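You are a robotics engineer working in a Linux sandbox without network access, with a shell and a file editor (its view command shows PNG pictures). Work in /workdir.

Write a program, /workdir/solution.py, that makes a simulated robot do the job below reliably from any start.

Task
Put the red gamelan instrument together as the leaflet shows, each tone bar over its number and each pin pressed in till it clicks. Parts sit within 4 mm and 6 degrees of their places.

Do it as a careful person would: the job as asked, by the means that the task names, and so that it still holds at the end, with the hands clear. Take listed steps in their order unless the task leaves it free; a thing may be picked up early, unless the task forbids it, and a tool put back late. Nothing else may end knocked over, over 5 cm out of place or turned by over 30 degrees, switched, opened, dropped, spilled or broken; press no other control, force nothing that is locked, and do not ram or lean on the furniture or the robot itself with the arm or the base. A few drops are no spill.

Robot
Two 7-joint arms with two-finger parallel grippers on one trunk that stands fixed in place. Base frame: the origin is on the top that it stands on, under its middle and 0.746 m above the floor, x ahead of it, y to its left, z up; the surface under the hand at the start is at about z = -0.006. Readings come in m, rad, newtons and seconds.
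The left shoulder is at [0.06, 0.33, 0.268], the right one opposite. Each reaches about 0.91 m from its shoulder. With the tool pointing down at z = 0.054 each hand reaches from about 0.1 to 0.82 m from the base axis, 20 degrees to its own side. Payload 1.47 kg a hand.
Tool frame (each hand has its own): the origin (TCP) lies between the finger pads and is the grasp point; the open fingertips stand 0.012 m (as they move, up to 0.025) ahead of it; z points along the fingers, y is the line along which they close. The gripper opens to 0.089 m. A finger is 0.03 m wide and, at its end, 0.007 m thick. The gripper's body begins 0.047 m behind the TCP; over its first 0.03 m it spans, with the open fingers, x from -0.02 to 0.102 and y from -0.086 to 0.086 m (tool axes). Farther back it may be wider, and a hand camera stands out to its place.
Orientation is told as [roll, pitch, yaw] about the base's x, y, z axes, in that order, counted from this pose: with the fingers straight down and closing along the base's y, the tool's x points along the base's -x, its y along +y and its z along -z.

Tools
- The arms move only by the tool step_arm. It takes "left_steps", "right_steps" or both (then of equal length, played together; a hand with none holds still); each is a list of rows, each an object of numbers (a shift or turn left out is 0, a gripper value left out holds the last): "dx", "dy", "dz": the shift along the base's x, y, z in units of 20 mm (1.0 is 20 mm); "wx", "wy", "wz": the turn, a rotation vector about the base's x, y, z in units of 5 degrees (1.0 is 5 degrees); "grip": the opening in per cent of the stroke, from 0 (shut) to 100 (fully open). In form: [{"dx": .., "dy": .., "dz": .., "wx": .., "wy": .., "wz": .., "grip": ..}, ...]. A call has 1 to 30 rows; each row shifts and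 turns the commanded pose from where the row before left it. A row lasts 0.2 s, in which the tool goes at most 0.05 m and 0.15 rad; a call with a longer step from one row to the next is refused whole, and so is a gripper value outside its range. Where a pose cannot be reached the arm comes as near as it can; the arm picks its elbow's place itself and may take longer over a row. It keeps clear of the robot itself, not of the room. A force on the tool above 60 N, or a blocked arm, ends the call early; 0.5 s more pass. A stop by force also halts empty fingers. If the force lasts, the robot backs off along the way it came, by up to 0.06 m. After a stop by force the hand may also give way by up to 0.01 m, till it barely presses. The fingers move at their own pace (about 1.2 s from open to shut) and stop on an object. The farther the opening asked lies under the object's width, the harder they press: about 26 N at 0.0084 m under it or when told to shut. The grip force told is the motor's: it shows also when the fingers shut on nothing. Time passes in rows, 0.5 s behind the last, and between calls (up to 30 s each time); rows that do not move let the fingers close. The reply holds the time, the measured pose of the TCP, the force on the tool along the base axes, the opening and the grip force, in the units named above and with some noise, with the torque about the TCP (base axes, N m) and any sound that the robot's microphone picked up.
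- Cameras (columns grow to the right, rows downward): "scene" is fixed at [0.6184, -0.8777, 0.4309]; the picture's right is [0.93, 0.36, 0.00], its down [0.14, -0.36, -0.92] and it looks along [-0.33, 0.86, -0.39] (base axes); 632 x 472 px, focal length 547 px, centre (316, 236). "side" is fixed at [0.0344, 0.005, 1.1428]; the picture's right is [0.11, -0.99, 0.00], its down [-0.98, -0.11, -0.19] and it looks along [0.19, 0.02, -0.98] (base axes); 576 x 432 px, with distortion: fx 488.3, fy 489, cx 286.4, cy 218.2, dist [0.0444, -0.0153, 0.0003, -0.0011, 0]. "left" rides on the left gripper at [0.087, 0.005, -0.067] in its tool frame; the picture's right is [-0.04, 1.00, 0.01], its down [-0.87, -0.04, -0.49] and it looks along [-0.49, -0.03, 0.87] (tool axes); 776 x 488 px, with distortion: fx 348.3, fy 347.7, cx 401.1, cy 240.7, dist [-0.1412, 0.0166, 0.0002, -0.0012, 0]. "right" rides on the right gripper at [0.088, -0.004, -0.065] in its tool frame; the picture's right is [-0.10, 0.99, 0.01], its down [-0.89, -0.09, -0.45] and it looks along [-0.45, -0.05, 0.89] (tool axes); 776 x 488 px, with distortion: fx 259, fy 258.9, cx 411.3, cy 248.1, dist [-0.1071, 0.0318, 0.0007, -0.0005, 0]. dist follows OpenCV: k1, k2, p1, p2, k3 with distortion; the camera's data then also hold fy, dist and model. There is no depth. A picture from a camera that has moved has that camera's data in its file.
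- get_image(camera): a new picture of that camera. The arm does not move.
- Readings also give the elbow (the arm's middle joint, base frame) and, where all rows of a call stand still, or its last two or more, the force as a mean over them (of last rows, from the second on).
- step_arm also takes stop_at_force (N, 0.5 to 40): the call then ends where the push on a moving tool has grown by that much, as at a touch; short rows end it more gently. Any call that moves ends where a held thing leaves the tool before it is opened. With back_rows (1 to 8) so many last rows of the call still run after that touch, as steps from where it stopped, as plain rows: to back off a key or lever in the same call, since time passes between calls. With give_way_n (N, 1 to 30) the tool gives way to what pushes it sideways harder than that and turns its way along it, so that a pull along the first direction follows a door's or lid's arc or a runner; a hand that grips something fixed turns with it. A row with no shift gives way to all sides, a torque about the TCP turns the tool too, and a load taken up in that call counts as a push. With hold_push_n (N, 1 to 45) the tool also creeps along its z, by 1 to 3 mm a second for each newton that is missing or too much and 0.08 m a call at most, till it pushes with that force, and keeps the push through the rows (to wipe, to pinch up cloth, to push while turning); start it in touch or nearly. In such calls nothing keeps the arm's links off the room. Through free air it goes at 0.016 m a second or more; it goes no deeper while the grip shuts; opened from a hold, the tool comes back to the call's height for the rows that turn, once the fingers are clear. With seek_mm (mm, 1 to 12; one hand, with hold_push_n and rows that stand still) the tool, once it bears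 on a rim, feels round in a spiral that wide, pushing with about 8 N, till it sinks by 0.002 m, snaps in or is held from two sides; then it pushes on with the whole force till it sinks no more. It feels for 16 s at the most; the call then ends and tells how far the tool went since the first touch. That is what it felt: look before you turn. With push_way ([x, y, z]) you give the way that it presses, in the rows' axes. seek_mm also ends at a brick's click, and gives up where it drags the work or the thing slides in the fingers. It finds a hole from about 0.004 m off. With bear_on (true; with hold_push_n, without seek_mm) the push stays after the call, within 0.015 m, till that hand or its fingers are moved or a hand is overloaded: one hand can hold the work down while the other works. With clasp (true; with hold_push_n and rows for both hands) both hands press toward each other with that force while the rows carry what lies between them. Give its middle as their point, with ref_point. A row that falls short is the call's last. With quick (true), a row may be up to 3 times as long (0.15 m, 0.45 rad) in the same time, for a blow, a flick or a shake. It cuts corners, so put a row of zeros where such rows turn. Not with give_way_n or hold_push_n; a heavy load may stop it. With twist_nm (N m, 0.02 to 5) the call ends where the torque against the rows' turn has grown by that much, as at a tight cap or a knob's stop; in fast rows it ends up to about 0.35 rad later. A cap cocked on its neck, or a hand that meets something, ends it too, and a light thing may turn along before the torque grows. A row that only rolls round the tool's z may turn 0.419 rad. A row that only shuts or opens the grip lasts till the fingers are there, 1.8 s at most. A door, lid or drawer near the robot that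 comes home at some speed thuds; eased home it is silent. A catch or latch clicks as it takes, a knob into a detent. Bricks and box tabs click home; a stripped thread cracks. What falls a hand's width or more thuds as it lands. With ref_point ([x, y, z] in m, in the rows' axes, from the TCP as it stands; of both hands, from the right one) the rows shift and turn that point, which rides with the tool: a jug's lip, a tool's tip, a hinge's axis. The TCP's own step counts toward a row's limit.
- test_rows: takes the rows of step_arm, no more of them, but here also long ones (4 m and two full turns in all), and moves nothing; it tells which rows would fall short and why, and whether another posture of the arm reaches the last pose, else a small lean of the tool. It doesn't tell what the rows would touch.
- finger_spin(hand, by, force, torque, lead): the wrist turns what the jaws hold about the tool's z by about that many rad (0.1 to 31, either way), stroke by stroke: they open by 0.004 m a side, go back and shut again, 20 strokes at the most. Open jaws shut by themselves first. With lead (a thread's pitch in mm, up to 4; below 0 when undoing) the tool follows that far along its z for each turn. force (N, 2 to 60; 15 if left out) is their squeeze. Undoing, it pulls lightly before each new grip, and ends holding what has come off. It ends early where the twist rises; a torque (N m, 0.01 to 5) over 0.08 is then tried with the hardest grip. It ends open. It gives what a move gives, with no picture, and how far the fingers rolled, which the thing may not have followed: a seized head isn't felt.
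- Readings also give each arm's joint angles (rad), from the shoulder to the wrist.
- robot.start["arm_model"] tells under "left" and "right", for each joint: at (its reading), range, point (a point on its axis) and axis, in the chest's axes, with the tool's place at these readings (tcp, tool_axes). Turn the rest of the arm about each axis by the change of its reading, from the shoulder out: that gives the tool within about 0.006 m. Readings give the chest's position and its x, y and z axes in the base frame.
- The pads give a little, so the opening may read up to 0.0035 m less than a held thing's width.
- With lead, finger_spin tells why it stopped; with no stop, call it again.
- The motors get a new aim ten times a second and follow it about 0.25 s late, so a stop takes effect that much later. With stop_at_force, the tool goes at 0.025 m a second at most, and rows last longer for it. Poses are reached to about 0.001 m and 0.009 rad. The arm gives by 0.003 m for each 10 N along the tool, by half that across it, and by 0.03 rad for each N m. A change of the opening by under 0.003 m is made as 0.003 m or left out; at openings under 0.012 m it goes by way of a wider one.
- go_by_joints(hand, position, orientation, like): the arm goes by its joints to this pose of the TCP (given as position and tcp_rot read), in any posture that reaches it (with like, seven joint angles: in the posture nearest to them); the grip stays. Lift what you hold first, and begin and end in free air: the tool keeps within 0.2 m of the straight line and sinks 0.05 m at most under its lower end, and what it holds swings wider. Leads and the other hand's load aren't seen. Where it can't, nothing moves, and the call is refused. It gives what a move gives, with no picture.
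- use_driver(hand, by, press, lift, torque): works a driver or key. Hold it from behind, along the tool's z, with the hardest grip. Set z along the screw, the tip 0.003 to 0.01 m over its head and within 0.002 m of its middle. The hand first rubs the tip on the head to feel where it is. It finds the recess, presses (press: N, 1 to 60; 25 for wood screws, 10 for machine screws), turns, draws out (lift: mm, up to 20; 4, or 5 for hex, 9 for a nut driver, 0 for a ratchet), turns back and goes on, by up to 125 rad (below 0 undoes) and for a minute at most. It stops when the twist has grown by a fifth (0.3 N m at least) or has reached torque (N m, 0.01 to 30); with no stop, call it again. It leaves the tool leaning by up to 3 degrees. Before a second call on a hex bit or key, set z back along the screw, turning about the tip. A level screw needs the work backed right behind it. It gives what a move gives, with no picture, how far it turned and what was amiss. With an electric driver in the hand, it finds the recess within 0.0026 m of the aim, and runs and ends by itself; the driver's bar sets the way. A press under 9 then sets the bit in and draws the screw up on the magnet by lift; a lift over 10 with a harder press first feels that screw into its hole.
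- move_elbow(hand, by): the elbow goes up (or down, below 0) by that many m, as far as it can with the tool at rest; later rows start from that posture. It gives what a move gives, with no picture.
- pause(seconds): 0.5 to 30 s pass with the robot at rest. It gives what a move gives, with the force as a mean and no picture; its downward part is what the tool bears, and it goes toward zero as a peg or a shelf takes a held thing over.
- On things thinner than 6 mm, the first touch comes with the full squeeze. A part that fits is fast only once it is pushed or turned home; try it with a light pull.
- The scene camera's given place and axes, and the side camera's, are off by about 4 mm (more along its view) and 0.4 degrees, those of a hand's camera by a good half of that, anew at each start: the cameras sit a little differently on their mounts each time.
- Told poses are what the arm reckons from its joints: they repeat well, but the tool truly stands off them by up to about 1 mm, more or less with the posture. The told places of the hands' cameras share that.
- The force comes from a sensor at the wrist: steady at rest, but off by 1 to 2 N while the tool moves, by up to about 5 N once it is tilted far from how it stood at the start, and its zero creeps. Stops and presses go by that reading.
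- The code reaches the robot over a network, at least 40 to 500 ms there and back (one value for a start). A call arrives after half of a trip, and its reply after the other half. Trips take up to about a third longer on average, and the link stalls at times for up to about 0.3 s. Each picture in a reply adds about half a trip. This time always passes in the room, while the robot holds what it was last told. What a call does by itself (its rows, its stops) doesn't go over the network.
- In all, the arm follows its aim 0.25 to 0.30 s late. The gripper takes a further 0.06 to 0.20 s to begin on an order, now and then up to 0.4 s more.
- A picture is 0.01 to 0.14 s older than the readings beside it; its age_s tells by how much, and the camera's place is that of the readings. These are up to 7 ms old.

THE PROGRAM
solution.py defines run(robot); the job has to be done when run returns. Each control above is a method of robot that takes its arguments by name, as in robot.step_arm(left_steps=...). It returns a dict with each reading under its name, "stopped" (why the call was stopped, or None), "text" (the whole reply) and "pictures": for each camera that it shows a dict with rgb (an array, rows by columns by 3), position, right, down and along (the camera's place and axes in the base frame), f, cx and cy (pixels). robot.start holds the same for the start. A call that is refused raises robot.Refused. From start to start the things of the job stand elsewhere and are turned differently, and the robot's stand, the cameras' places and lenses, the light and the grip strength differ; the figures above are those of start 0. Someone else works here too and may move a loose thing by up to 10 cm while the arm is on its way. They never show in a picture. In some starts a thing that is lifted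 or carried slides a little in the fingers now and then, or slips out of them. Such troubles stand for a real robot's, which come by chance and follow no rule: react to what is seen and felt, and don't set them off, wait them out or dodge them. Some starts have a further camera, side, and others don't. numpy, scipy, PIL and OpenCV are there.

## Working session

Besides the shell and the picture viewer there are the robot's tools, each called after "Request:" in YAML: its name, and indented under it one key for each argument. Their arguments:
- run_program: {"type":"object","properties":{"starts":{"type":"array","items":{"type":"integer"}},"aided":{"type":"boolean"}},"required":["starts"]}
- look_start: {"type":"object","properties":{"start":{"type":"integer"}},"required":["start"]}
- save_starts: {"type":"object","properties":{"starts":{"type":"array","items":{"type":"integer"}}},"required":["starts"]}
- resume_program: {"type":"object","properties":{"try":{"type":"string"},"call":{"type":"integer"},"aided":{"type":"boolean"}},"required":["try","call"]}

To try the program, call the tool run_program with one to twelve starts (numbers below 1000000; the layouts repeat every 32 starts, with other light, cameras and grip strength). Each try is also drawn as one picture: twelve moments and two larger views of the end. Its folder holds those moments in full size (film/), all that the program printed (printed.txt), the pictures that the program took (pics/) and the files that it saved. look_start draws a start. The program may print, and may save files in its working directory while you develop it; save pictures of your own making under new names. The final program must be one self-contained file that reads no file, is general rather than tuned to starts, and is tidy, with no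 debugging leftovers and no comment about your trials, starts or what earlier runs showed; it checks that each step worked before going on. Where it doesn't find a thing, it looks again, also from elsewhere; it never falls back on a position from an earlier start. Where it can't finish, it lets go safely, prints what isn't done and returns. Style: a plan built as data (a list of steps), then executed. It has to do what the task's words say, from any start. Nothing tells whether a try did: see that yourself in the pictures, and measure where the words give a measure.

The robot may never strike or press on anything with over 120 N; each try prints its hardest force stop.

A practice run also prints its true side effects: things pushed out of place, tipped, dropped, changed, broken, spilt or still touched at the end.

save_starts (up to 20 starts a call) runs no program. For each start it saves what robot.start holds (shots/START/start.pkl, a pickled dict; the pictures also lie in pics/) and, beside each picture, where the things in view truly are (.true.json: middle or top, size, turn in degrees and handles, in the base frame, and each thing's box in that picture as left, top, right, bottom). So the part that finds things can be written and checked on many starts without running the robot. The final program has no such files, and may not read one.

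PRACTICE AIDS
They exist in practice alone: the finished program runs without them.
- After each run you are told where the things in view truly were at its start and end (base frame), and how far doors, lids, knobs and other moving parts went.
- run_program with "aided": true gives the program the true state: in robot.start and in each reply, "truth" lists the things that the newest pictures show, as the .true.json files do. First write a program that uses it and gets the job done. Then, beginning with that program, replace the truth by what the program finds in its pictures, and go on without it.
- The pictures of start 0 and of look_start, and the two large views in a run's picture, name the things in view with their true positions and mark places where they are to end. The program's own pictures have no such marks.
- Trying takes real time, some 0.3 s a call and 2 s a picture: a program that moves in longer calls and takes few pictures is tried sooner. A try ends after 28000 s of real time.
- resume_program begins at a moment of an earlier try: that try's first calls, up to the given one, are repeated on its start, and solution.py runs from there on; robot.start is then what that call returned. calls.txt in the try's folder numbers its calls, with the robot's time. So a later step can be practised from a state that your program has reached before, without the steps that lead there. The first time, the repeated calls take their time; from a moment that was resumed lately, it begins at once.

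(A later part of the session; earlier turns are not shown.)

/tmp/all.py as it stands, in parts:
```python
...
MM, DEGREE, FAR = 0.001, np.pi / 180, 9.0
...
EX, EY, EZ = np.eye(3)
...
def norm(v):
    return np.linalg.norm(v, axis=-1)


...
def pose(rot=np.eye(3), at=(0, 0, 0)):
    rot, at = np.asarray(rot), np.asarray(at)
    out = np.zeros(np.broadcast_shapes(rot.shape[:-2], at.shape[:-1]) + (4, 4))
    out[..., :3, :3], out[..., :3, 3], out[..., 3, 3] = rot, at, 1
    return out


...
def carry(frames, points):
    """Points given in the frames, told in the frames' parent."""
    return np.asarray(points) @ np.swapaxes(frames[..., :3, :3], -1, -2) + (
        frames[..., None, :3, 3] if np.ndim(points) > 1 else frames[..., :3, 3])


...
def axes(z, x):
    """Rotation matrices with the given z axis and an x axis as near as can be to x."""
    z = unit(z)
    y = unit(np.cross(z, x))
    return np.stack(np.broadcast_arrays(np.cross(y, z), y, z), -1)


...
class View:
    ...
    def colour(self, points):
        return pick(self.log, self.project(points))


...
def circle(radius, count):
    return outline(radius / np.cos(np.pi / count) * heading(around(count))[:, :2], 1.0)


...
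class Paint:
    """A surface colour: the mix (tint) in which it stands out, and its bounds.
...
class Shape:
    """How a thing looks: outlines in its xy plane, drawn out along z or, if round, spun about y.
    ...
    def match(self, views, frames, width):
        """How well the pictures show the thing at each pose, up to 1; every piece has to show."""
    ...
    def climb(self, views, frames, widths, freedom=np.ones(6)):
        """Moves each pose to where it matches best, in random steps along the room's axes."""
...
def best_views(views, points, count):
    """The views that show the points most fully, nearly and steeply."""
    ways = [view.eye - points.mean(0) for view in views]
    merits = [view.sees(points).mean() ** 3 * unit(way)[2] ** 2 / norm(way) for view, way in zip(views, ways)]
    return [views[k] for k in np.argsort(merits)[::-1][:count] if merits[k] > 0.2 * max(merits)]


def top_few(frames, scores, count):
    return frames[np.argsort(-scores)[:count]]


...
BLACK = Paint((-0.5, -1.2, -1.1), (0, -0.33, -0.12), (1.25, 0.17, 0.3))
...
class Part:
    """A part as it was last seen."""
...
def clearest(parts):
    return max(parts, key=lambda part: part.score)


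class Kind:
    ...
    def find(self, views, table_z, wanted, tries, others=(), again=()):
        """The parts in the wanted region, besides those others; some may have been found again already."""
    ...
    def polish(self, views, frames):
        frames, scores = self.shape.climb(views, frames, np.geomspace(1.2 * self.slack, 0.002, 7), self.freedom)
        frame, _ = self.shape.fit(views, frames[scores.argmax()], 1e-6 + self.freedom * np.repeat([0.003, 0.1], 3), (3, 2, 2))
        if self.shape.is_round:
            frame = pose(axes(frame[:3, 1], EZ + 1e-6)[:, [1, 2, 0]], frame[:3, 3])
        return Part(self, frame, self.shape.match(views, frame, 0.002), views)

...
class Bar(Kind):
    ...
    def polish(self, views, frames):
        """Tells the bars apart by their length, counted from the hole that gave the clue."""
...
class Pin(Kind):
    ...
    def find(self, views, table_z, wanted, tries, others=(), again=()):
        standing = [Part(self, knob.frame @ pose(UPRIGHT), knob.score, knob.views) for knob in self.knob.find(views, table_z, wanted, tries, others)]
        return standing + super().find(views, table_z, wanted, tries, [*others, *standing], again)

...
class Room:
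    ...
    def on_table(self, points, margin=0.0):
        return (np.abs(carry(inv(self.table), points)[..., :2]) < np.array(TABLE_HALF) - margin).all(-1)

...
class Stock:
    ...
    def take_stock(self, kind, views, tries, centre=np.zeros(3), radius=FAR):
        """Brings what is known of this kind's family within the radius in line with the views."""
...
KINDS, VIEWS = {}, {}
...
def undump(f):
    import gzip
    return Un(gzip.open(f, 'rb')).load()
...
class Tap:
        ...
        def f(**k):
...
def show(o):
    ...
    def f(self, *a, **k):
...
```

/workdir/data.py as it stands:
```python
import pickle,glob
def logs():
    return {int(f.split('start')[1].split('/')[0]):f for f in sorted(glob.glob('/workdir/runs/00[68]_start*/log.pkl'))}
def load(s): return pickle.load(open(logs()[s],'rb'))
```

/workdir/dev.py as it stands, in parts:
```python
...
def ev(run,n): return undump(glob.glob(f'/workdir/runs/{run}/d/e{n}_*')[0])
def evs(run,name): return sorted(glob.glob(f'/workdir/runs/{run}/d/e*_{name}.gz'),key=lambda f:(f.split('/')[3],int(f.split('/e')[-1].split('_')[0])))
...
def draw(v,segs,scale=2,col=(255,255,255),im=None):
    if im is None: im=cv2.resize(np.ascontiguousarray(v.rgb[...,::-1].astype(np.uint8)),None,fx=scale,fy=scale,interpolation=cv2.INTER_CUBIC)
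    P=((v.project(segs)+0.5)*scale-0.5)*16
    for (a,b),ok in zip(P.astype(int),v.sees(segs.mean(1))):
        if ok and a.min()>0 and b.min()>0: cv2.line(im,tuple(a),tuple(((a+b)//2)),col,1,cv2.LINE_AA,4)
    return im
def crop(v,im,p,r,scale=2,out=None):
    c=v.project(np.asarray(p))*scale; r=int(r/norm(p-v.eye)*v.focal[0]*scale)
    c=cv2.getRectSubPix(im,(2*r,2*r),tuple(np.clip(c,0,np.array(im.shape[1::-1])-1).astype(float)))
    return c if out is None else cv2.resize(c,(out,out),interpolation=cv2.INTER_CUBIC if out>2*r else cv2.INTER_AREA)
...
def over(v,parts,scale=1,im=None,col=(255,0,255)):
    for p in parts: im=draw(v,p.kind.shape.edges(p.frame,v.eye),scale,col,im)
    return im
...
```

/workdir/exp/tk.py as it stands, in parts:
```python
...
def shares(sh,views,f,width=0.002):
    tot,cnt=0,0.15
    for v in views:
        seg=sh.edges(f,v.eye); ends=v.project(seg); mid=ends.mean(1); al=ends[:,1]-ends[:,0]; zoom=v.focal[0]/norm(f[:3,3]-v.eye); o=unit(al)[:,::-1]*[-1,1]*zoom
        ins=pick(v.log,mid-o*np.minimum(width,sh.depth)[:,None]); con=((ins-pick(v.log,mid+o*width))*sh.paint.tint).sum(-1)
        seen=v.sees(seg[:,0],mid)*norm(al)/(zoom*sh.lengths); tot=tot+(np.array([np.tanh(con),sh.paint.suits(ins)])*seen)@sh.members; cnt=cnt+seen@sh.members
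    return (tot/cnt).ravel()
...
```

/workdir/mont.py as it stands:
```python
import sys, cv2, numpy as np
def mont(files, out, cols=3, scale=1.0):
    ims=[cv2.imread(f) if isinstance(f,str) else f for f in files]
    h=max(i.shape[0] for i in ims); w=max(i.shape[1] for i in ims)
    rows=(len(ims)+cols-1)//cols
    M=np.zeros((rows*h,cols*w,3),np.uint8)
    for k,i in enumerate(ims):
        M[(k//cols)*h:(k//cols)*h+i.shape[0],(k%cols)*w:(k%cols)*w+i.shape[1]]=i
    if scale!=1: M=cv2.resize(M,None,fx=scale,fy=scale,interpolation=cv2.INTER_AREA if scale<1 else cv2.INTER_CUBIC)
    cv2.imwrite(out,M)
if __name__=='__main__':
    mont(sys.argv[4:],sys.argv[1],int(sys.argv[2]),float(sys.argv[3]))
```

```bash
cd /workdir && cat exp/tk.py; ./evl 026_start74 500 1100 200 | grep -v "trough_drift\|seen_near" | head -60; cat src/25_shape.py; sed -n 90,150p src/20_view.py
```

```text
# tk.py run:e(take_stock) ... : re-run, draw what is found round the truth/lead
from dev import *
np.set_printoptions(precision=2); ims=[]
def shares(sh,views,f,width=0.002):
    tot,cnt=0,0.15
    for v in views:
        seg=sh.edges(f,v.eye); ends=v.project(seg); mid=ends.mean(1); al=ends[:,1]-ends[:,0]; zoom=v.focal[0]/norm(f[:3,3]-v.eye); o=unit(al)[:,::-1]*[-1,1]*zoom
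        ins=pick(v.log,mid-o*np.minimum(width,sh.depth)[:,None]); con=((ins-pick(v.log,mid+o*width))*sh.paint.tint).sum(-1)
        seen=v.sees(seg[:,0],mid)*norm(al)/(zoom*sh.lengths); tot=tot+(np.array([np.tanh(con),sh.paint.suits(ins)])*seen)@sh.members; cnt=cnt+seen@sh.members
    return (tot/cnt).ravel()
for a in sys.argv[1:]:
    r,e=a.split(':') if ':' in a else (r,a); c=ev(r,e); st=c['job'].stock; kind,views=c['args'][:2]; f=st.take_stock(*c['args'])
    T=[x for x in c['truth'] or [] if kind.name in x['name']]; cen=c['args'][3] if len(c['args'])>3 else np.array(eval(os.environ["AT"]))*MM if "AT" in os.environ else f[-1].centre
    x=min(T,key=lambda x:norm(x['centre']-cen),default=None)
    if x and norm(x['centre']-cen)<0.08: cen=np.array(x['centre']); print(a,'true',cen*1e3,x.get('tilt'),x['yaw'])
    for p in f: print('   ',show(p),p.frame[2,:3],shares(kind.shape,p.views,p.frame))
    for v in (views if len(views)<4 else best_views(views,cen[None],3)): ims.append(crop(v,over(v,f,4,draw(v,np.zeros((1,2,3)),4)),cen,max(0.04,1.25*kind.shape.radius),4,300))
mont(ims,'v/a.png',3)
if len(ims)>6: mont([cv2.resize(i,(200,200),interpolation=cv2.INTER_AREA) for i in ims],'v/a.png',6)
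[501 1003s] >> press right press in the pin of b 5
[510 1016s] >> carry_out e101 press in the pin of b 6
[516 1022s] take_stock e102 pin 0.07 -> <pin [525 -14 5.2] 0.81> <pin [519 -33 5.2] 0.44>
[516 1022s] choose e103 <pin [525 -14 5.2] 0.81> -> Way(6.0 left use 1 c 1.2 w 5 o 12)
[516 1022s] make_room e104 <pin [525 -14 5.2] 0.81> -> False
[525 1050s] !! pick_up e105 the fingers did not get hold of the pin
[525 1050s] !! carry_out e101 the fingers did not get hold of the pin
[526 1051s] >> carry_out e106 press in the pin of b 6
[535 1064s] take_stock e107 pin 0.07 -> <pin [525 -14 5.2] 0.87> <pin [520 -45 5.2] 0.45>
[535 1064s] choose e108 <pin [525 -14 5.2] 0.87> -> Way(7.8 left use 2 c 1.8 w 52 o 64)
[535 1064s] make_room e109 <pin [525 -14 5.2] 0.87> -> False
[546 1097s] >> set_down e111 left
[559 1123s] take_stock e112 pin 0.07 -> <pin [126 -78 5.2] 0.92>
[559 1123s] choose e113 <pin [126 -78 5.2] 0.92> -> Way(1.3 right use 1 c 0.0 w 5 o 17)
[570 1152s] >> hand_over e115 right
[578 1169s] >> insert e116 left press in the pin of b 6
[590 1193s] >> press left press in the pin of b 6
[600 1207s] >> carry_out e117 press in the pin of b 7
[608 1218s] take_stock e118 pin 0.07 ->
[614 1227s] take_stock e119 pin 0.07 ->
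[621 1238s] take_stock e120 pin 0.07 -> <pin [-47 9.2 5.2] 0.36> <pin [-35 43 46] 0.35>
[627 1247s] take_stock e121 pin 0.07 -> <pin [456 -69 40 ] 0.37>
[634 1257s] take_stock e122 pin 0.07 ->
[640 1265s] take_stock e123 pin 0.07 -> <pin [460 -216 5.2] 0.35>
[646 1275s] take_stock e124 pin 0.07 -> <pin [447 -88 5.2] 0.37>
[653 1285s] take_stock e125 pin 0.07 ->
[687 1334s] take_stock e126 pin -> <pin [81 396 25] 0.44> <pin [79 -269 7. ] 0.41> <pin [88 380 5.2] 0.40> <pin [12 67 84] 0.39> <pin [50 -231 55] 0.39>
[693 1361s] take_stock e127 pin 0.07 -> <pin [76 390 5.2] 0.39> <pin [96 376 5.2] 0.36>
[699 1368s] take_stock e128 pin 0.07 ->
[707 1381s] take_stock e129 pin 0.07 -> <pin [-40 33 30] 0.35>
[713 1388s] take_stock e130 pin 0.07 -> <pin [-24 51 73 ] 0.36>
[747 1436s] take_stock e131 pin -> <pin [438 -12 9.9] 0.41> <pin [443 -32 17] 0.40> <pin [438 18 15] 0.40> <pin [91 379 5.2] 0.40> <pin [448 -85 13] 0.40> <pin [452 -110 5.2] 0.40> <pin [445 -50 13] 0
[753 1464s] take_stock e132 pin 0.07 ->
[760 1476s] take_stock e133 pin 0.07 -> <pin [443 -42 18] 0.42> <pin [444 -58 5.2] 0.41>
[767 1486s] take_stock e134 pin 0.07 ->
[773 1496s] take_stock e135 pin 0.07 -> <pin [599 198 30] 0.36>
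[780 1505s] take_stock e136 pin 0.07 -> <pin [460 -198 5.2] 0.39> <pin [463 -218 21] 0.38>
[817 1562s] take_stock e137 pin -> <pin [455 -101 24] 0.39> <pin [90 379 5.2] 0.38> <pin [443 36 30] 0.37> <pin [435 58 17 ] 0.36> <pin [442 -17 13] 0.36>
[823 1587s] take_stock e138 pin 0.07 -> <pin [78 390 5.2] 0.36>
[829 1595s] take_stock e139 pin 0.07 -> <pin [450 -101 30] 0.41> <pin [451 -116 16] 0.40> <pin [452 -102 26 ] 0.37>
[829 1595s] choose e140 <pin [450 -101 30] 0.41> -> Way(11 right use 1 c 0.9 w 5 o 12)
[829 1595s] choose e141 <pin [451 -116 16] 0.40> -> Way(16 left use 2 c 2.3 w 18 o 30)
[833 1614s] !! pick_up e142 the pin is no longer where it was
[833 1614s] !! carry_out e117 the pin is no longer where it was
[834 1616s] >> carry_out e143 press in the pin of b 7
[840 1622s] take_stock e144 pin 0.07 -> <pin [75 390 5.2] 0.38>
[846 1630s] take_stock e145 pin 0.07 -> <pin [438 -133 27] 0.40> <pin [450 -96 27 ] 0.39> <pin [452 -114 14] 0.36>
[853 1642s] take_stock e146 pin 0.07 -> <pin [442 -20 25] 0.40>
[859 1652s] take_stock e147 pin 0.07 -> <pin [428 -35 43] 0.46> <pin [440 -23 25 ] 0.35>
[891 1698s] take_stock e148 pin -> <pin [-21 314 14] 0.38> <pin [451 -121 14] 0.37> <pin [430 50 5.2] 0.37> <pin [446 -58 18] 0.36> <pin [451 -104 5.2] 0.35> <pin [87 381 5.2] 0.35>
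[898 1723s] take_stock e149 pin 0.07 -> <pin [-1. 366 5.2] 0.41>
[906 1736s] take_stock e150 pin 0.07 ->
[913 1748s] take_stock e151 pin 0.07 -> <pin [432 50 5.2] 0.36> <pin [442 -11 18] 0.35>
[923 1766s] take_stock e152 pin 0.07 -> <pin [451 -120 15] 0.39> <pin [450 -106 6.7] 0.38> <pin [444 -40 27 ] 0.38>
[930 1777s] take_stock e153 pin 0.07 -> <pin [443 -40 26 ] 0.42> <pin [450 -103 13 ] 0.38> <pin [440 -14 17] 0.36>
[966 1831s] take_stock e154 pin -> <pin [63 389 0.3] 0.39> <pin [68 271 5.2] 0.38> <pin [771 184 5.2] 0.36> <pin [445 -59 8.9] 0.36> <pin [57 -268 5.2] 0.36> <pin [450 -124 13] 0.35>
[972 1852s] take_stock e155 pin 0.07 -> <pin [82 384 5.2] 0.37>
[978 1860s] take_stock e156 pin 0.07 ->
[985 1872s] take_stock e157 pin 0.07 -> <pin [751 203 49] 0.41>
[991 1880s] take_stock e158 pin 0.07 -> <pin [44 -268 5.2] 0.36>
class Paint:
    """A surface colour: the mix (tint) in which it stands out, and its bounds.

    The bounds are those of a third of the log brightness, log red/green and log green/blue.
    A middling paint has more of its tint than some backgrounds, and less than others.
    """
    MEASURES = np.array([[1 / 9, 1, 0], [1 / 9, -1, 1], [1 / 9, 0, -1]])

    def __init__(self, tint, low=(-FAR,) * 3, high=(FAR,) * 3, middling=False):
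        self.tint, self.low, self.high, self.middling = map(np.array, (tint, low, high, middling))

    def suits(self, colours):
        measures = colours @ self.MEASURES
        return np.clip(1 - np.maximum(self.low - measures, measures - self.high).max(-1) / 0.15, 0, 1)


class Shape:
    """How a thing looks: outlines in its xy plane, drawn out along z or, if round, spun about y.

    Each piece is (segments, paint, depth, half, wall): how far the paint reaches inward, half the
    piece's thickness, and whether it is a wall rather than a mark on the two faces. Pieces of the
    sunk paint may be hidden while the thing stands up; trust rates them by the others and by how upright it is.
    """

    def __init__(self, pieces, scale=1.0, is_round=False, lenience=0.05, sunk=None, trust=lambda others, up: 0):
        self.is_round, self.lenience, self.trust = is_round, lenience, trust
        self.sunk = np.array([piece[1] is sunk for piece in pieces])
        self.segments = scale * np.concatenate([piece[0] for piece in pieces])
        paints, depth, self.wall = (np.array([p[k] for p in pieces for _ in p[0]]) for k in (1, 2, 4))
        half = np.concatenate([np.broadcast_to(p[3], p[0].shape[:2]) for p in pieces])
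        self.paint = Paint(*zip(*((p.tint, p.low, p.high, p.middling) for p in paints)))
        self.depth, self.half = scale * depth, scale * half
        self.middles, self.lengths = self.segments.mean(1), norm(self.segments[:, 1] - self.segments[:, 0])
        self.normals = np.cross(self.segments[:, 1] - self.segments[:, 0], EZ)
        joined = norm(self.segments[:, 0] - np.roll(self.segments[:, 1], 1, 0)) < 1e-6
        self.joins = np.arange(len(joined))[:, None] - np.c_[joined, 0 * joined]
        self.centre = (self.middles.min(0) + self.middles.max(0)) / 2
        self.radius = norm(self.middles - self.centre).max()
        self.members = np.repeat(np.eye(len(pieces)), [len(piece[0]) for piece in pieces], 0)
        self.members /= self.members.sum(0)

    def edges(self, frames, eye):
        """The segments that show from the eye."""
        if self.is_round:
            spun = axes(frames[..., :3, 1], eye - frames[..., :3, 3])[..., [1, 2, 0]]
            frames = pose(spun, frames[..., :3, 3])
        eye = (eye - frames[..., None, :3, 3]) @ frames[..., :3, :3]
        front = np.where(eye[..., 2] >= 0, 1, -1)
        wall_shows = self.wall & (((eye - self.middles) * self.normals).sum(-1) > 0)
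        z = self.half * np.where(wall_shows, -front, front)[..., self.joins]
        local = self.segments + z[..., None] * EZ
        local = np.where(front[..., None, None] > 0, local, local[..., ::-1, :])
        return carry(frames, local.reshape(local.shape[:-3] + (-1, 3))).reshape(local.shape)

    def match(self, views, frames, width):
        """How well the pictures show the thing at each pose, up to 1; every piece has to show."""
        total, count = np.zeros(frames.shape[:-2] + (1,)), 0.15
        for view in views:
            segments = self.edges(frames, view.eye)
            ends = view.project(segments)
            middle, along = (ends[..., 0, :] + ends[..., 1, :]) / 2, ends[..., 1, :] - ends[..., 0, :]
            zoom = view.focal[0] / norm(frames[..., None, None, :3, 3] - view.eye)
            outward = unit(along)[..., ::-1] * [-1, 1] * zoom
            inside = pick(view.log, middle - outward * np.minimum(width, self.depth)[:, None])
            contrast = ((inside - pick(view.log, middle + outward * width)) * self.paint.tint).sum(-1)
            shows = np.maximum(np.tanh(np.where(self.paint.middling, np.abs(contrast), contrast)), -0.2) * self.paint.suits(inside)
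            seen = view.sees(segments[..., 0, :], middle) * norm(along) / (zoom[..., 0] * self.lengths)
            total, count = total + (shows * seen) @ self.members, count + seen @ self.members
        shares = np.maximum(total / count, 0 * self.sunk)
        credit = self.sunk * self.trust(shares[..., ~self.sunk].mean(-1, keepdims=True), frames[..., 2, 1:2])
        return np.exp(np.log(np.maximum(shares, credit) + self.lenience).mean(-1)) - self.lenience

    def climb(self, views, frames, widths, freedom=np.ones(6)):
        """Moves each pose to where it matches best, in random steps along the room's axes."""
        random = np.random.default_rng(0)
        for width in widths:
            twists = random.normal(size=(40, 6)) * freedom * np.repeat([0.6 * width, width / self.radius], 3)
            twists *= random.random((40, 6)) < np.linspace(0, 0.7, 40)[:, None] ** 0.5
            pivots = pose(at=carry(frames, self.centre))[:, None]
            trials = pivots @ nudge(twists) @ inv(pivots) @ frames[:, None]
            scores = self.match(views, trials, width)
            frames = trials[np.arange(len(frames)), scores.argmax(1)]
        return frames, scores.max(1)

    def fit(self, views, frame, spread, reaches=(4, 3, 2, 2)):
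        """The pose near frame that fits the pictures' edges, and the share of edges that it meets."""
        twist, share = fit_edges(views, lambda t, view: self.edges(frame @ nudge(t), view.eye), self.paint.tint, spread, reaches)
        return frame @ nudge(twist), share


def best_views(views, points, count):
    """The views that show the points most fully, nearly and steeply."""
    ways = [view.eye - points.mean(0) for view in views]
    merits = [view.sees(points).mean() ** 3 * unit(way)[2] ** 2 / norm(way) for view, way in zip(views, ways)]
    return [views[k] for k in np.argsort(merits)[::-1][:count] if merits[k] > 0.2 * max(merits)]


def top_few(frames, scores, count):
    return frames[np.argsort(-scores)[:count]]



def rectangle(half_x, half_y, step):
    return outline([(-half_x, -half_y), (half_x, -half_y), (half_x, half_y), (-half_x, half_y)], step)


def circle(radius, count):
    return outline(radius / np.cos(np.pi / count) * heading(around(count))[:, :2], 1.0)


def find_edges(view, segments, tints, reach):
    """For each segment: the nearest clear edge within reach (pixels), its normal and a weight.

    A segment's tint is the mix of colours that is higher inside.
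    """
    ends = view.project(segments)
    normal = unit(ends[:, 1] - ends[:, 0])[:, ::-1] * [-1, 1]
    steps = np.arange(-reach - 1.5, reach + 1.6, 0.5)
    profile = np.sqrt(pick(view.rgb, ends.mean(1)[:, None] + steps[:, None] * normal[:, None]) + 20)
    change = profile[:, :-4] - profile[:, 4:]
    agrees = (unit(change / profile[:, 2:-2]) * unit(tints)[:, None]).sum(-1)
    strength = norm(change) * np.clip(0.15 + agrees, 0, 0.7)
    before, at, after = strength[:, :-2], strength[:, 1:-1], strength[:, 2:]
    peaks = at * (at >= before) * (at > after)
    best = np.arange(len(at)), np.argmax(peaks * np.exp(-0.7 * (steps[3:-3] / reach) ** 2), 1)
    offset = steps[3:-3][best[1]] + 0.25 * (after - before)[best] / np.maximum((2 * at - before - after)[best], 1e-6)
    weight = np.clip(peaks[best] - 0.2, 0, 1) * view.sees(segments.mean(1))
    return ends.mean(1) + (offset * (weight > 0))[:, None] * normal, normal, weight


def fit_edges(views, model, tints, spread, reaches):
    """Fits model(params, view), which gives segments, to the pictures' edges.

    The params start at zero and are expected within spread. Returns them, and the share of the
    segments in sight that lie on an edge.
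    """
    spread = np.asarray(spread, float)
    params = np.zeros(len(spread))
    for reach in reaches:
        misses, slopes, weights = [], [], []
        for view in views:
            edges, normal, weight = find_edges(view, model(params, view), tints, reach)
            trials = [params, *(params + np.diag(1e-3 * spread))]
            pixels = view.project(np.array([model(trial, view).mean(1) for trial in trials]))
            miss = ((edges - pixels) * normal).sum(-1)
            misses.append(miss[0])
            slopes.append((miss[0] - miss[1:]).T * 1e3)
            weights.append(weight * (np.abs(miss[0] - miss[1:]).max(0) < 0.5))
        miss, slope, weight = (np.concatenate(v) for v in (misses, slopes, weights))
        step = np.zeros(len(spread))
        for width in np.geomspace(reach, 0.2 * reach + 0.1, 6):
            weighted = slope.T * weight / (1 + ((miss - slope @ step) / width) ** 2) ** 2
            step = np.linalg.solve(weighted @ slope + np.eye(len(step)), weighted @ miss - params / spread)
        params = params + step * spread
    in_sight = sum(view.sees(model(params, view).mean(1)).sum() for view in views)
    return params, np.sum((weight > 0.1) & (np.abs(miss - slope @ step) < 1)) / max(in_sight, 8)
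```

```bash
cd /workdir && cat > exp/at.py <<'E'
# at.py run:e:x,y,z ... : views of a take_stock event round a point, with what is found now
from dev import *
np.set_printoptions(precision=2); ims=[]
for a in sys.argv[1:]:
    r,e,p=a.split(':'); cen=np.array(eval(p))*MM; c=ev(r,e); st=c['job'].stock; kind,views=c['args'][:2]; f=st.take_stock(*c['args'])
    print(a,[ (show(p),p.frame[:3,1]) for p in f if norm(p.centre-cen)<0.06])
    V=(views if len(views)<4 else best_views(views,cen[None],3))
    for v in V:
        im=crop(v,over(v,f,4,draw(v,np.zeros((1,2,3)),4)),cen,float(os.environ.get('R',0.05)),4,300); ims.append((255*(im/255)**float(os.environ.get('G',0.7))).astype(np.uint8))
    while len(ims)%3: ims.append(ims[0]*0)
mont(ims,'v/a.png',3)
E
./py exp/at.py 026_start64:141:560,339,0 026_start64:150:560,339,0 026_start64:112:411,48,2 026_start74:102:513,-32,21 026_start74:118:528,-28,21
```

```text
026_start64:141:560,339,0 [('<pin [561.41 337.58   1.99] 0.43>', array([0.91, 0.42, 0.  ]))]
026_start64:150:560,339,0 [('<pin [561.19 339.03   1.99] 0.42>', array([ 0.94,  0.35, -0.  ]))]
026_start64:112:411,48,2 [('<pin [410.79  47.04   1.99] 0.57>', array([ 0.17, -0.99, -0.  ]))]
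026_start74:102:513,-32,21 [('<pin [525.66 -14.44   5.2 ] 0.81>', array([-0.14,  0.99, -0.  ])), ('<pin [519.15 -33.85   5.2 ] 0.44>', array([-0.38, -0.93,  0.  ]))]
026_start74:118:528,-28,21 []
```

View /workdir/v/a.png

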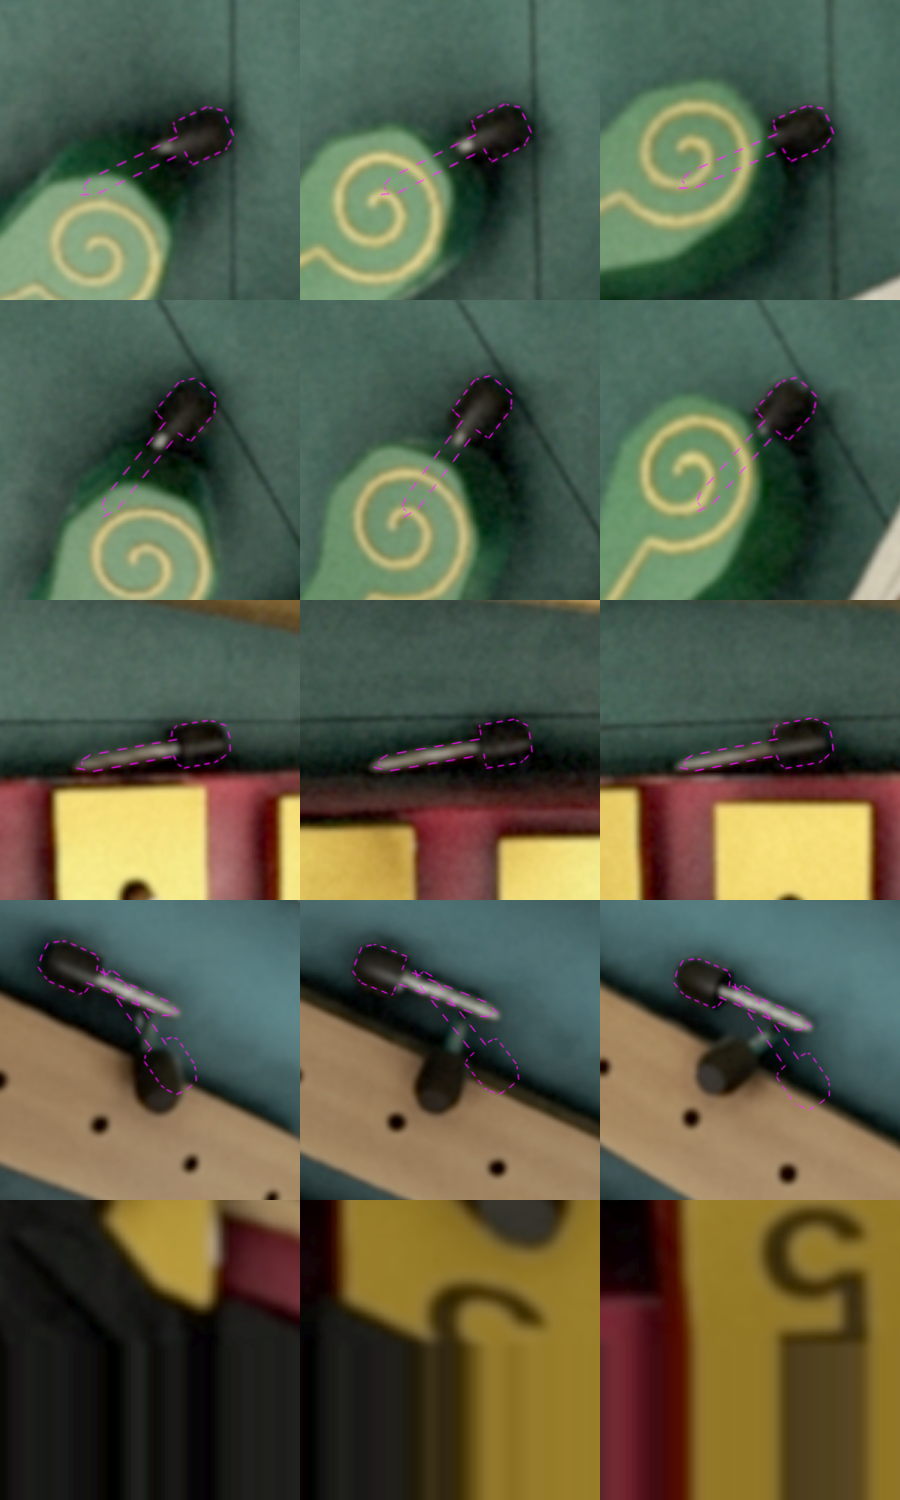

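```bash
cd /workdir && grep -n "foot\|MAST =" src/10_arm.py; cat > exp/hd.py <<'E'
from dev import *
np.set_printoptions(precision=2)
exec(open('exp/tk.py').read().split('for a in')[0].split('\n',2)[2])
def best_about(kind,views,head,tz):
    d=Rotation.random(600,0).apply(EY); F=pose(axes(d,EZ+1e-6)[...,[1,2,0]],head); F=F[carry(F,kind.shape.middles)[...,2].min(1)>tz-0.003]
    F=top_few(F,kind.shape.match(views,F,0.003),6); return clearest([kind.polish(views,f[None]) for f in F])
for r,e,h in [('026_start64',141,(577,345,2)),('026_start64',150,(577,345,2)),('026_start74',102,(505,-35,36)),('026_start74',107,(505,-35,36))]:
    c=ev(r,e); kind,views=c['args'][:2]; p=best_about(kind,views,np.array(h)*MM,c['job'].room.table_z)
    p=clearest([p,best_about(kind,views,p.frame[:3,3],c['job'].room.table_z)])
    s=shares(kind.shape,views,p.frame); print(r,e,show(p),p.frame[:3,1],s[:9],s[9:])
    k=kind.knob.polish(views,pose(at=p.frame[:3,3])[None]); print('   knob',k.score, k.frame[:3,3]*1e3,[v.colour(p.frame[:3,3][None])@Paint.MEASURES for v in views])
for r,es in [('026_start64',(113,115,117,139,143,147,162)),('026_start74',(127,133,139,145,147,153,157))]:
  for e in es:
    c=ev(r,e); kind,views=c['args'][:2]
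    for p in c['job'].stock.take_stock(*c['args'])[:1]:
        s=shares(kind.shape,views,p.frame); print(r,e,show(p),s[:9],s[9:])
E
./py exp/hd.py
```

```text
8:MAST = np.array([[0.01, 0, z, 0.052] for z in (0.015, 0.05)] + [[x, 0, 0.1, 0.032] for x in (-0.07, -0.025, 0.02, 0.055)]
81:        self.foot = [Solid(corners.reshape(-1, 3) + [*self.shoulder[:2], 0]) for corners in (plate, flange)]
026_start64 141 <pin [565.35 338.67  12.24] 0.45> [ 0.65  0.35 -0.67] [ 0.46  0.79  0.8   0.93 -0.06  0.17  0.42  0.31 -0.26] [0.96 0.96 0.97 0.92 0.31 0.27 0.34 0.43 0.55]
   knob 0.0743317573645191 [586.28 346.75  -1.68] [array([[1.15, 0.03, 0.1 ]]), array([[1.1 , 0.05, 0.16]]), array([[ 1.06, -0.01,  0.18]])]
026_start64 150 <pin [563.34 338.09  11.57] 0.41> [ 0.76  0.38 -0.53] [ 0.27  0.8   0.9   0.93 -0.07  0.21  0.47  0.42  0.16] [0.96 0.96 0.95 0.93 0.35 0.38 0.29 0.36 0.36]
   knob 0.08417107471342956 [585.42 341.78   0.63] [array([[1.12, 0.06, 0.11]]), array([[ 1.19, -0.01,  0.12]]), array([[1.07, 0.05, 0.06]])]
026_start74 102 <pin [515.24 -31.64  21.57] 0.58> [-0.59 -0.05  0.8 ] [0.62 0.59 0.96 0.96 0.16 0.35 0.57 0.49 0.94] [0.92 0.92 0.61 0.77 0.76 0.75 0.57 0.59 0.95]
   knob 0.34816695230087286 [503.52 -32.88  35.32] [array([[0.99, 0.1 , 0.18]]), array([[0.98, 0.14, 0.22]]), array([[1.04, 0.12, 0.26]])]
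026_start74 107 <pin [513.81 -29.99  20.95] 0.46> [-0.65  0.15  0.74] [0.28 0.49 0.95 0.95 0.16 0.27 0.41 0.27 0.93] [0.93 0.71 0.76 0.65 0.68 0.69 0.36 0.36 0.95]
   knob 0.32758845196873604 [501.13 -26.4   34.72] [array([[1.03, 0.09, 0.17]]), array([[1.01, 0.17, 0.24]]), array([[1.03, 0.15, 0.29]])]
026_start64 113 <pin [-22.79 315.44   1.99] 0.40> [ 0.3  -0.01  0.44  0.39 -0.15  0.75 -0.26  0.42  0.51] [0.58 0.64 0.68 0.8  0.95 0.95 0.95 0.95 0.95]
026_start64 115 <pin [  69.82 -268.85    1.99] 0.40> [ 0.69  0.48  0.42  0.35 -0.22  0.91 -0.43  0.86  0.16] [0.07 0.85 0.6  0.75 0.94 0.95 0.95 0.94 0.95]
026_start64 117 <pin [ 83.55 383.08   1.99] 0.45> [-0.4   0.42 -0.07  0.61 -0.36  0.91 -0.06  0.77  0.62] [0.   0.79 0.09 0.8  0.95 0.95 0.93 0.95 0.95]
026_start64 139 <pin [ 64.8  389.84   1.99] 0.42> [ 0.07  0.59  0.45  0.6  -0.31  0.9  -0.28  0.92  0.55] [0.   0.87 0.22 0.74 0.93 0.94 0.94 0.95 0.93]
026_start64 143 <pin [ 73.17 390.14   1.99] 0.41> [ 0.4   0.48  0.42  0.39 -0.28  0.93 -0.38  0.92  0.15] [0.07 0.9  0.75 0.71 0.94 0.95 0.95 0.91 0.95]
026_start64 147 <pin [ 85.43 382.28   1.99] 0.40> [-0.32  0.36 -0.19  0.49 -0.41  0.91  0.26  0.71  0.79] [0.   0.8  0.   0.86 0.95 0.95 0.94 0.95 0.95]
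026_start64 162 <pin [ 70.59 389.85   1.99] 0.43> [ 0.51  0.49  0.54  0.3  -0.37  0.94 -0.4   0.93  0.31] [0.   0.95 0.52 0.78 0.95 0.95 0.95 0.95 0.95]
026_start74 127 <pin [ 76.9  390.68   5.2 ] 0.39> [ 0.67  0.52  0.38  0.39 -0.29  0.93 -0.61  0.86  0.06] [0.09 0.64 0.6  0.44 0.95 0.95 0.95 0.93 0.95]
026_start74 133 <pin [443.65 -42.58  18.57] 0.42> [ 0.27  0.59  0.76  0.38  0.17 -0.58  0.29 -0.21 -0.92] [0.94 0.95 0.9  0.96 0.92 0.92 0.73 0.78 0.92]
026_start74 139 <pin [ 451.21 -115.95   19.58] 0.45> [ 0.49  0.67  0.4   0.63  0.39 -0.72  0.32 -0.29 -0.77] [0.95 0.74 0.82 0.9  0.86 0.91 0.62 0.68 0.9 ]
026_start74 145 <pin [445.09 -63.95  27.44] 0.43> [ 0.58  0.52  0.56  0.45 -0.61  0.38 -0.2   0.3  -0.9 ] [0.87 0.95 0.96 0.77 0.88 0.81 0.7  0.62 0.95]
026_start74 147 <pin [427.95 -35.42  43.7 ] 0.46> [ 0.44  0.63  0.44  0.59 -0.9   0.89 -0.91  0.74 -0.4 ] [0.14 0.91 0.54 0.95 0.83 0.84 0.8  0.5  0.86]
026_start74 153 <pin [444.03 -39.9   26.18] 0.42> [ 0.32  0.55  0.76  0.32  0.27 -0.62  0.28 -0.17 -0.91] [0.95 0.94 0.92 0.95 0.9  0.9  0.72 0.79 0.95]
026_start74 157 <pin [751.   203.43  49.21] 0.41> [ 0.85 -0.02  0.3   0.64 -0.14  0.5  -0.51  0.29  0.66] [0.84 0.61 0.88 0.91 0.76 0.8  0.52 0.38 0.84]
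```

```bash
cd /workdir && cat > exp/hd2.py <<'E'
from dev import *
np.set_printoptions(precision=2)
DARK=Paint(BLACK.tint,(0,-0.2,-0.12),(1.25,0.25,0.33))
class Head(Kind):
    heights, freedom = (0.0075, 0.018, 0.03, 0.042, 0.055, 0.075), np.array([1, 1, 1, 0, 0, 0])
    slack, enough, apart = 0.0035, 0.4, 0.009
    name='head'
    def __init__(self, scale):
        super().__init__(scale)
        self.shape = self.rough = Shape([(arc, DARK, 0.004, 0, False) for arc in np.split(circle(0.0085, 16), 8)], scale, lenience=0.3)
        self.points, self.clues = self.shape.middles, [(DARK, 0.015, pose()[None])]
    def polish(self, views, frames):
        frames, scores = self.shape.climb(views, frames, [self.slack]*5, self.freedom)
        return Part(self, frames[scores.argmax()], scores.max(), views)
    def settle(self, part, table_z): return part
ims=[]; known=[]
runs=sys.argv[1].split(','); stride=int(sys.argv[2])
for r in runs:
  for f in evs(r,'take_stock')[::stride]:
    VIEWS.clear(); c=undump(f); kind,views=c['args'][:2]
    if kind.name!='pin': continue
    job=c['job']; room=job.room; H=Head(kind.scale); t=time.time()
    seated=[Part(kind,p.frame) for p in room.seated if p.kind is kind]
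    heads=H.find(views,room.table_z,lambda P:room.on_table(P),20,seated); t=time.time()-t
    if len(views)>3 and not job.stock.loose or not any(p.kind is kind for p in job.stock.loose): job.stock.take_stock(*c['args'])
    B=[p for p in job.stock.believed if p.kind is kind]; out=[]
    for h in heads:
        if any(norm(h.frame[:3,3]-p.frame[:3,3])<0.012 for p in B): known.append(h.score); out.append(f'({h.score:.2f})')
        else:
            out.append(show(h)+f'x{len(h.views)}')
            if h.score>0.5:
                v=h.views[0]; im=crop(v,over(v,[h],3),h.centre,0.04,3,150); cv2.putText(im,f'{r[-2:]} {h.score:.2f} x{len(h.views)}',(2,12),0,0.4,(0,255,255)); ims.append(im)
    print(r,f.split('/')[-1].split('_')[0],len(views),f'{t:.1f}s',*out)
print(np.percentile(known,[0,5,25,50]))
mont(ims[:64],'v/a.png',8)
E
./py exp/hd2.py 026_start64,026_start74 3 2>&1 | cut -c1-230
```

```text
026_start64 e79 3 0.6s (0.82) <head [483.99 -69.93  -1.8 ] 0.74>x3 <head [485.41 -50.78  39.71] 0.62>x3 <head [421.27  34.02   4.18] 0.59>x3 <head [481.06 -38.03   6.67] 0.56>x3 <head [476.6  136.48  -1.64] 0.52>x3 <head [ 412.84 
026_start64 e93 3 0.2s (0.88) <head [  96.24 -271.2    -1.72] 0.48>x3 <head [  32.68 -268.45   -1.24] 0.43>x3
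026_start64 e106 3 0.3s (0.84) <head [ 77.38 266.6   -1.74] 0.63>x2 <head [ 56.22 250.61   7.58] 0.54>x2 <head [  93.41 -271.89   -5.55] 0.49>x3
026_start64 e114 3 0.6s <head [ 408.83 -192.79    3.71] 0.55>x3 <head [423.22 -11.11  52.99] 0.52>x3 <head [421.37 -67.87  50.37] 0.52>x3 <head [409.66 -48.2   14.78] 0.52>x3 <head [417.76   2.54  34.95] 0.51>x3 (0.51) <head [410.
026_start64 e117 3 0.2s <head [107.69 -72.21  74.51] 0.68>x1
026_start64 e120 16 1.3s <head [ 32.99 -57.66  12.95] 0.62>x1 <head [ 765.67 -207.59   -0.07] 0.54>x2 <head [741.79 289.32  12.97] 0.53>x1 <head [ 763.55 -173.09    2.09] 0.52>x1 (0.52) <head [ 764.79 -192.03    0.83] 0.51>x2 <hea
026_start64 e132 3 0.2s <head [ 11.91 281.09  51.58] 0.52>x1
026_start64 e135 3 0.2s
026_start64 e138 3 0.3s <head [-10.22  54.01   1.9 ] 0.75>x2 <head [-42.67  35.15   2.15] 0.66>x1 <head [425.66 308.66  25.86] 0.57>x1 <head [-27.09 335.45  25.16] 0.47>x3 <head [ 83.47 395.64  27.34] 0.42>x1
026_start64 e141 3 0.6s <head [576.37 342.99   2.12] 0.69>x3 <head [ 208.23 -109.51   73.59] 0.66>x1 <head [761.56 291.1   -3.87] 0.64>x2 <head [758.88 337.95  -0.25] 0.60>x2 <head [758.35 359.4    0.6 ] 0.60>x2 <head [763.24 256.
026_start64 e144 3 0.5s <head [576.56 344.73   2.48] 0.82>x3 <head [761.69 310.3   -4.23] 0.64>x2 <head [752.88 292.28  12.87] 0.63>x2 <head [757.65 360.71   1.21] 0.58>x2 <head [715.14 273.41  73.18] 0.55>x1 <head [ 107.45 -170.2
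026_start64 e147 3 0.2s <head [  96.25 -241.54   10.64] 0.76>x2 <head [16.8  60.91 11.41] 0.65>x1 <head [234.94 109.65   0.99] 0.50>x3
026_start64 e150 3 0.5s <head [575.05 343.5    0.18] 0.66>x3 <head [758.11 282.26   2.34] 0.61>x2 <head [758.31 259.16   1.59] 0.57>x1 <head [757.34 344.92   2.15] 0.54>x2 <head [757.61 305.02   2.28] 0.53>x2 <head [758.25 329.43 
026_start64 e153 3 0.2s <head [  87.8  -268.15   -1.9 ] 0.41>x3
026_start64 e156 3 0.1s
026_start64 e159 3 0.2s <head [-12.67 314.36   2.73] 0.45>x2
026_start64 e162 3 0.2s <head [205.53 162.37  39.47] 0.48>x1 <head [ -2.46 358.1   29.67] 0.46>x2 <head [ 35.64 398.07   8.28] 0.42>x3
026_start64 e168 3 0.2s <head [31.18 82.63 34.87] 0.72>x1 <head [234.78 109.61   0.8 ] 0.43>x3
026_start64 e171 3 0.3s <head [  90.13 -266.58    1.73] 0.52>x3 <head [  31.34 -266.59    0.62] 0.49>x3 <head [ 50.64 262.78   0.75] 0.46>x1 <head [ 80.53 244.61  14.22] 0.45>x1
026_start64 e174 3 0.2s <head [44.77 47.34 12.76] 0.58>x3 <head [ 9.87 50.18 -1.37] 0.55>x3
026_start64 e177 3 0.2s
026_start64 e180 3 0.1s
026_start64 e183 3 0.5s <head [-30.84  46.64   3.24] 0.70>x2 <head [-17.69  51.34   1.99] 0.65>x2 <head [-41.14  35.85   2.15] 0.59>x2 <head [-19.32 330.89  10.63] 0.46>x3 <head [-13.03 357.24  18.55] 0.46>x3
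026_start64 e189 3 0.2s <head [ 61.29 260.24   2.19] 0.65>x1 <head [ 48.77 245.8   11.92] 0.59>x1
026_start64 e192 16 1.4s <head [752.15 262.26   8.87] 0.54>x2 <head [ 748.96 -200.48   24.29] 0.54>x3 <head [ 766.58 -230.56   -0.01] 0.52>x4 <head [21.45 51.42  3.52] 0.50>x2 <head [ 410.81 -179.64    0.71] 0.44>x2 <head [755.53 
026_start64 e195 3 0.2s
026_start64 e198 3 0.2s <head [  94.67 -237.54   11.91] 0.72>x2 <head [37.64 49.85  9.05] 0.67>x3 <head [27.22 59.09 13.13] 0.58>x1 <head [234.36 109.28   0.47] 0.47>x3
026_start74 e61 3 0.6s (0.92) (0.80) <head [506.16 -31.37  34.76] 0.70>x3 (0.65) (0.63) <head [437.89 -35.99  29.74] 0.40>x3
026_start74 e80 3 0.5s (0.80) <head [505.74 -32.36  35.88] 0.76>x3 (0.74) <head [ 642.2  -550.4    27.03] 0.56>x1 <head [418.25  39.62   7.  ] 0.43>x3 <head [ 544.29 -450.69    5.2 ] 0.42>x2 <head [ 449.99 -194.41   16.19] 0.41>x3
026_start74 e96 3 0.3s (0.81) <head [ 432.64 -138.19   76.05] 0.52>x2 <head [  92.98 -264.77    5.01] 0.43>x3 <head [ 368.59 -459.74    5.79] 0.41>x2
026_start74 e112 3 0.3s (0.86) <head [425.1  -36.65  74.41] 0.80>x1 <head [572.62  39.41   4.66] 0.41>x1
026_start74 e120 3 0.4s <head [ -8.63 306.81  18.14] 0.60>x3 <head [ 27.46 267.86   4.41] 0.40>x3 <head [  92.6  -264.23    5.73] 0.40>x3
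026_start74 e123 3 0.3s <head [503.42 -28.38  40.19] 0.77>x3 <head [ 798.18 -338.4    29.19] 0.55>x1 <head [ 820.98 -305.63    6.92] 0.49>x2
026_start74 e126 16 1.2s <head [503.26 -28.4   38.01] 0.68>x4 <head [761.52 396.13   1.8 ] 0.52>x2 <head [757.72 434.05   2.23] 0.51>x2 <head [749.55 519.18   2.84] 0.51>x2 <head [748.42 534.99   2.66] 0.50>x2 <head [753.88 478.74
026_start74 e129 3 0.5s <head [ -8.17 305.03  17.42] 0.57>x3 <head [ 369.94 -464.66    5.2 ] 0.50>x1 <head [  22.37 -268.22    4.03] 0.46>x3 <head [ 25.94 268.86   3.82] 0.44>x3 <head [ -0.54 341.28  53.98] 0.44>x2 <head [ 94.29 2
026_start74 e132 3 0.2s <head [41.78 43.85 12.86] 0.47>x3 <head [22.89 58.65 12.34] 0.45>x3
026_start74 e135 3 0.5s <head [503.37 -28.52  32.24] 0.71>x3 <head [ 407.22 -358.11   42.43] 0.69>x1 <head [ 545.61 -418.76   16.77] 0.65>x1 <head [ 522.39 -102.79   76.05] 0.64>x1 <head [ 532.34 -277.01   76.05] 0.62>x1 <head [50
026_start74 e138 3 0.2s <head [  87.32 -263.82    2.9 ] 0.61>x2 <head [241.76  94.24   5.2 ] 0.45>x2 <head [26.08 65.34 17.3 ] 0.42>x2
026_start74 e145 3 0.4s <head [503.98 -26.87  36.51] 0.83>x3 <head [432.96 -58.92  41.68] 0.54>x3 <head [437.26 -87.48  41.56] 0.52>x3 <head [ 73.97 -11.34  16.61] 0.50>x3 <head [ 438.73 -111.83   37.45] 0.49>x3 <head [ 448.2  -17
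026_start74 e148 16 1.4s <head [504.34 -26.89  32.84] 0.74>x4 <head [725.12 226.5   55.06] 0.55>x2 <head [-19.02 314.99   5.48] 0.53>x1 <head [773.03 236.12   5.59] 0.51>x2 <head [752.98 523.17  -1.35] 0.49>x2 <head [744.65 586.18
026_start74 e151 3 0.6s <head [504.92 -26.66  31.5 ] 0.75>x3 <head [ 477.88 -472.95    6.32] 0.51>x1 <head [ 631.44 -620.64    2.71] 0.50>x1 <head [430.51 -37.73  15.31] 0.49>x3 <head [434.03 -68.8    5.56] 0.49>x3 <head [428.44 -
026_start74 e154 16 1.3s <head [503.41 -26.03  35.55] 0.76>x4 <head [767.63 313.28   6.15] 0.59>x2 <head [770.4  286.08   5.95] 0.59>x2 <head [765.11 347.81   5.2 ] 0.55>x2 <head [763.79 369.26   4.03] 0.54>x2 <head [733.85 643.28
026_start74 e157 3 0.4s <head [751.32 204.72  71.8 ] 0.66>x1 <head [774.57 251.44   3.51] 0.62>x2 <head [772.14 284.61   1.37] 0.55>x2 <head [769.14 304.24   3.51] 0.51>x2 <head [ 652.03 -415.73   77.12] 0.49>x1 <head [767.44 317.
026_start74 e160 3 0.4s <head [504.23 -27.12  36.67] 0.80>x3 <head [430.6  -30.51  44.66] 0.51>x3 <head [435.62 -60.01  44.85] 0.50>x3 <head [ 517.72 -340.41   76.05] 0.50>x1 <head [430.05 -14.86  41.61] 0.46>x3 <head [ 440.15 -10
026_start74 e163 3 0.2s <head [241.68  91.32   4.07] 0.53>x2
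026_start74 e168 3 0.3s <head [523.66 -21.4   32.85] 0.80>x3 <head [ 111.9  -274.88    5.91] 0.49>x2 <head [ 447.35 -175.2    44.05] 0.48>x3 <head [ 222.51 -645.05    5.93] 0.40>x1
026_start74 e171 3 0.2s <head [ 370.77 -468.05    5.39] 0.42>x1
026_start74 e174 3 0.2s <head [  95.66 -257.07    6.1 ] 0.56>x2 <head [47.34 45.35 16.22] 0.47>x3 <head [242.78  93.29   4.34] 0.47>x2
026_start74 e177 16 1.3s <head [525.13 -22.76  30.59] 0.66>x4 <head [751.7  317.52  29.01] 0.57>x2 <head [773.71 249.97   5.74] 0.54>x1 <head [740.51 221.41  53.99] 0.53>x1 <head [771.22 280.04   5.01] 0.53>x1 <head [765.44 328.77
026_start74 e180 3 0.2s <head [ -8.   303.87  19.05] 0.46>x2
026_start74 e186 3 0.4s
026_start74 e189 3 0.1s
026_start74 e192 3 0.4s <head [ -8.58 310.46  15.05] 0.55>x2 <head [111.14 292.92  58.14] 0.51>x1 <head [  94.56 -268.1     2.69] 0.44>x3 <head [ 92.8  267.63   3.41] 0.44>x2 <head [128.98 310.8   10.83] 0.42>x2 <head [  24.05 -26
026_start74 e195 3 0.6s <head [490.88 223.6   26.63] 0.58>x3 <head [761.95 183.5   76.02] 0.46>x1
[0.48 0.5  0.63 0.8 ]
```

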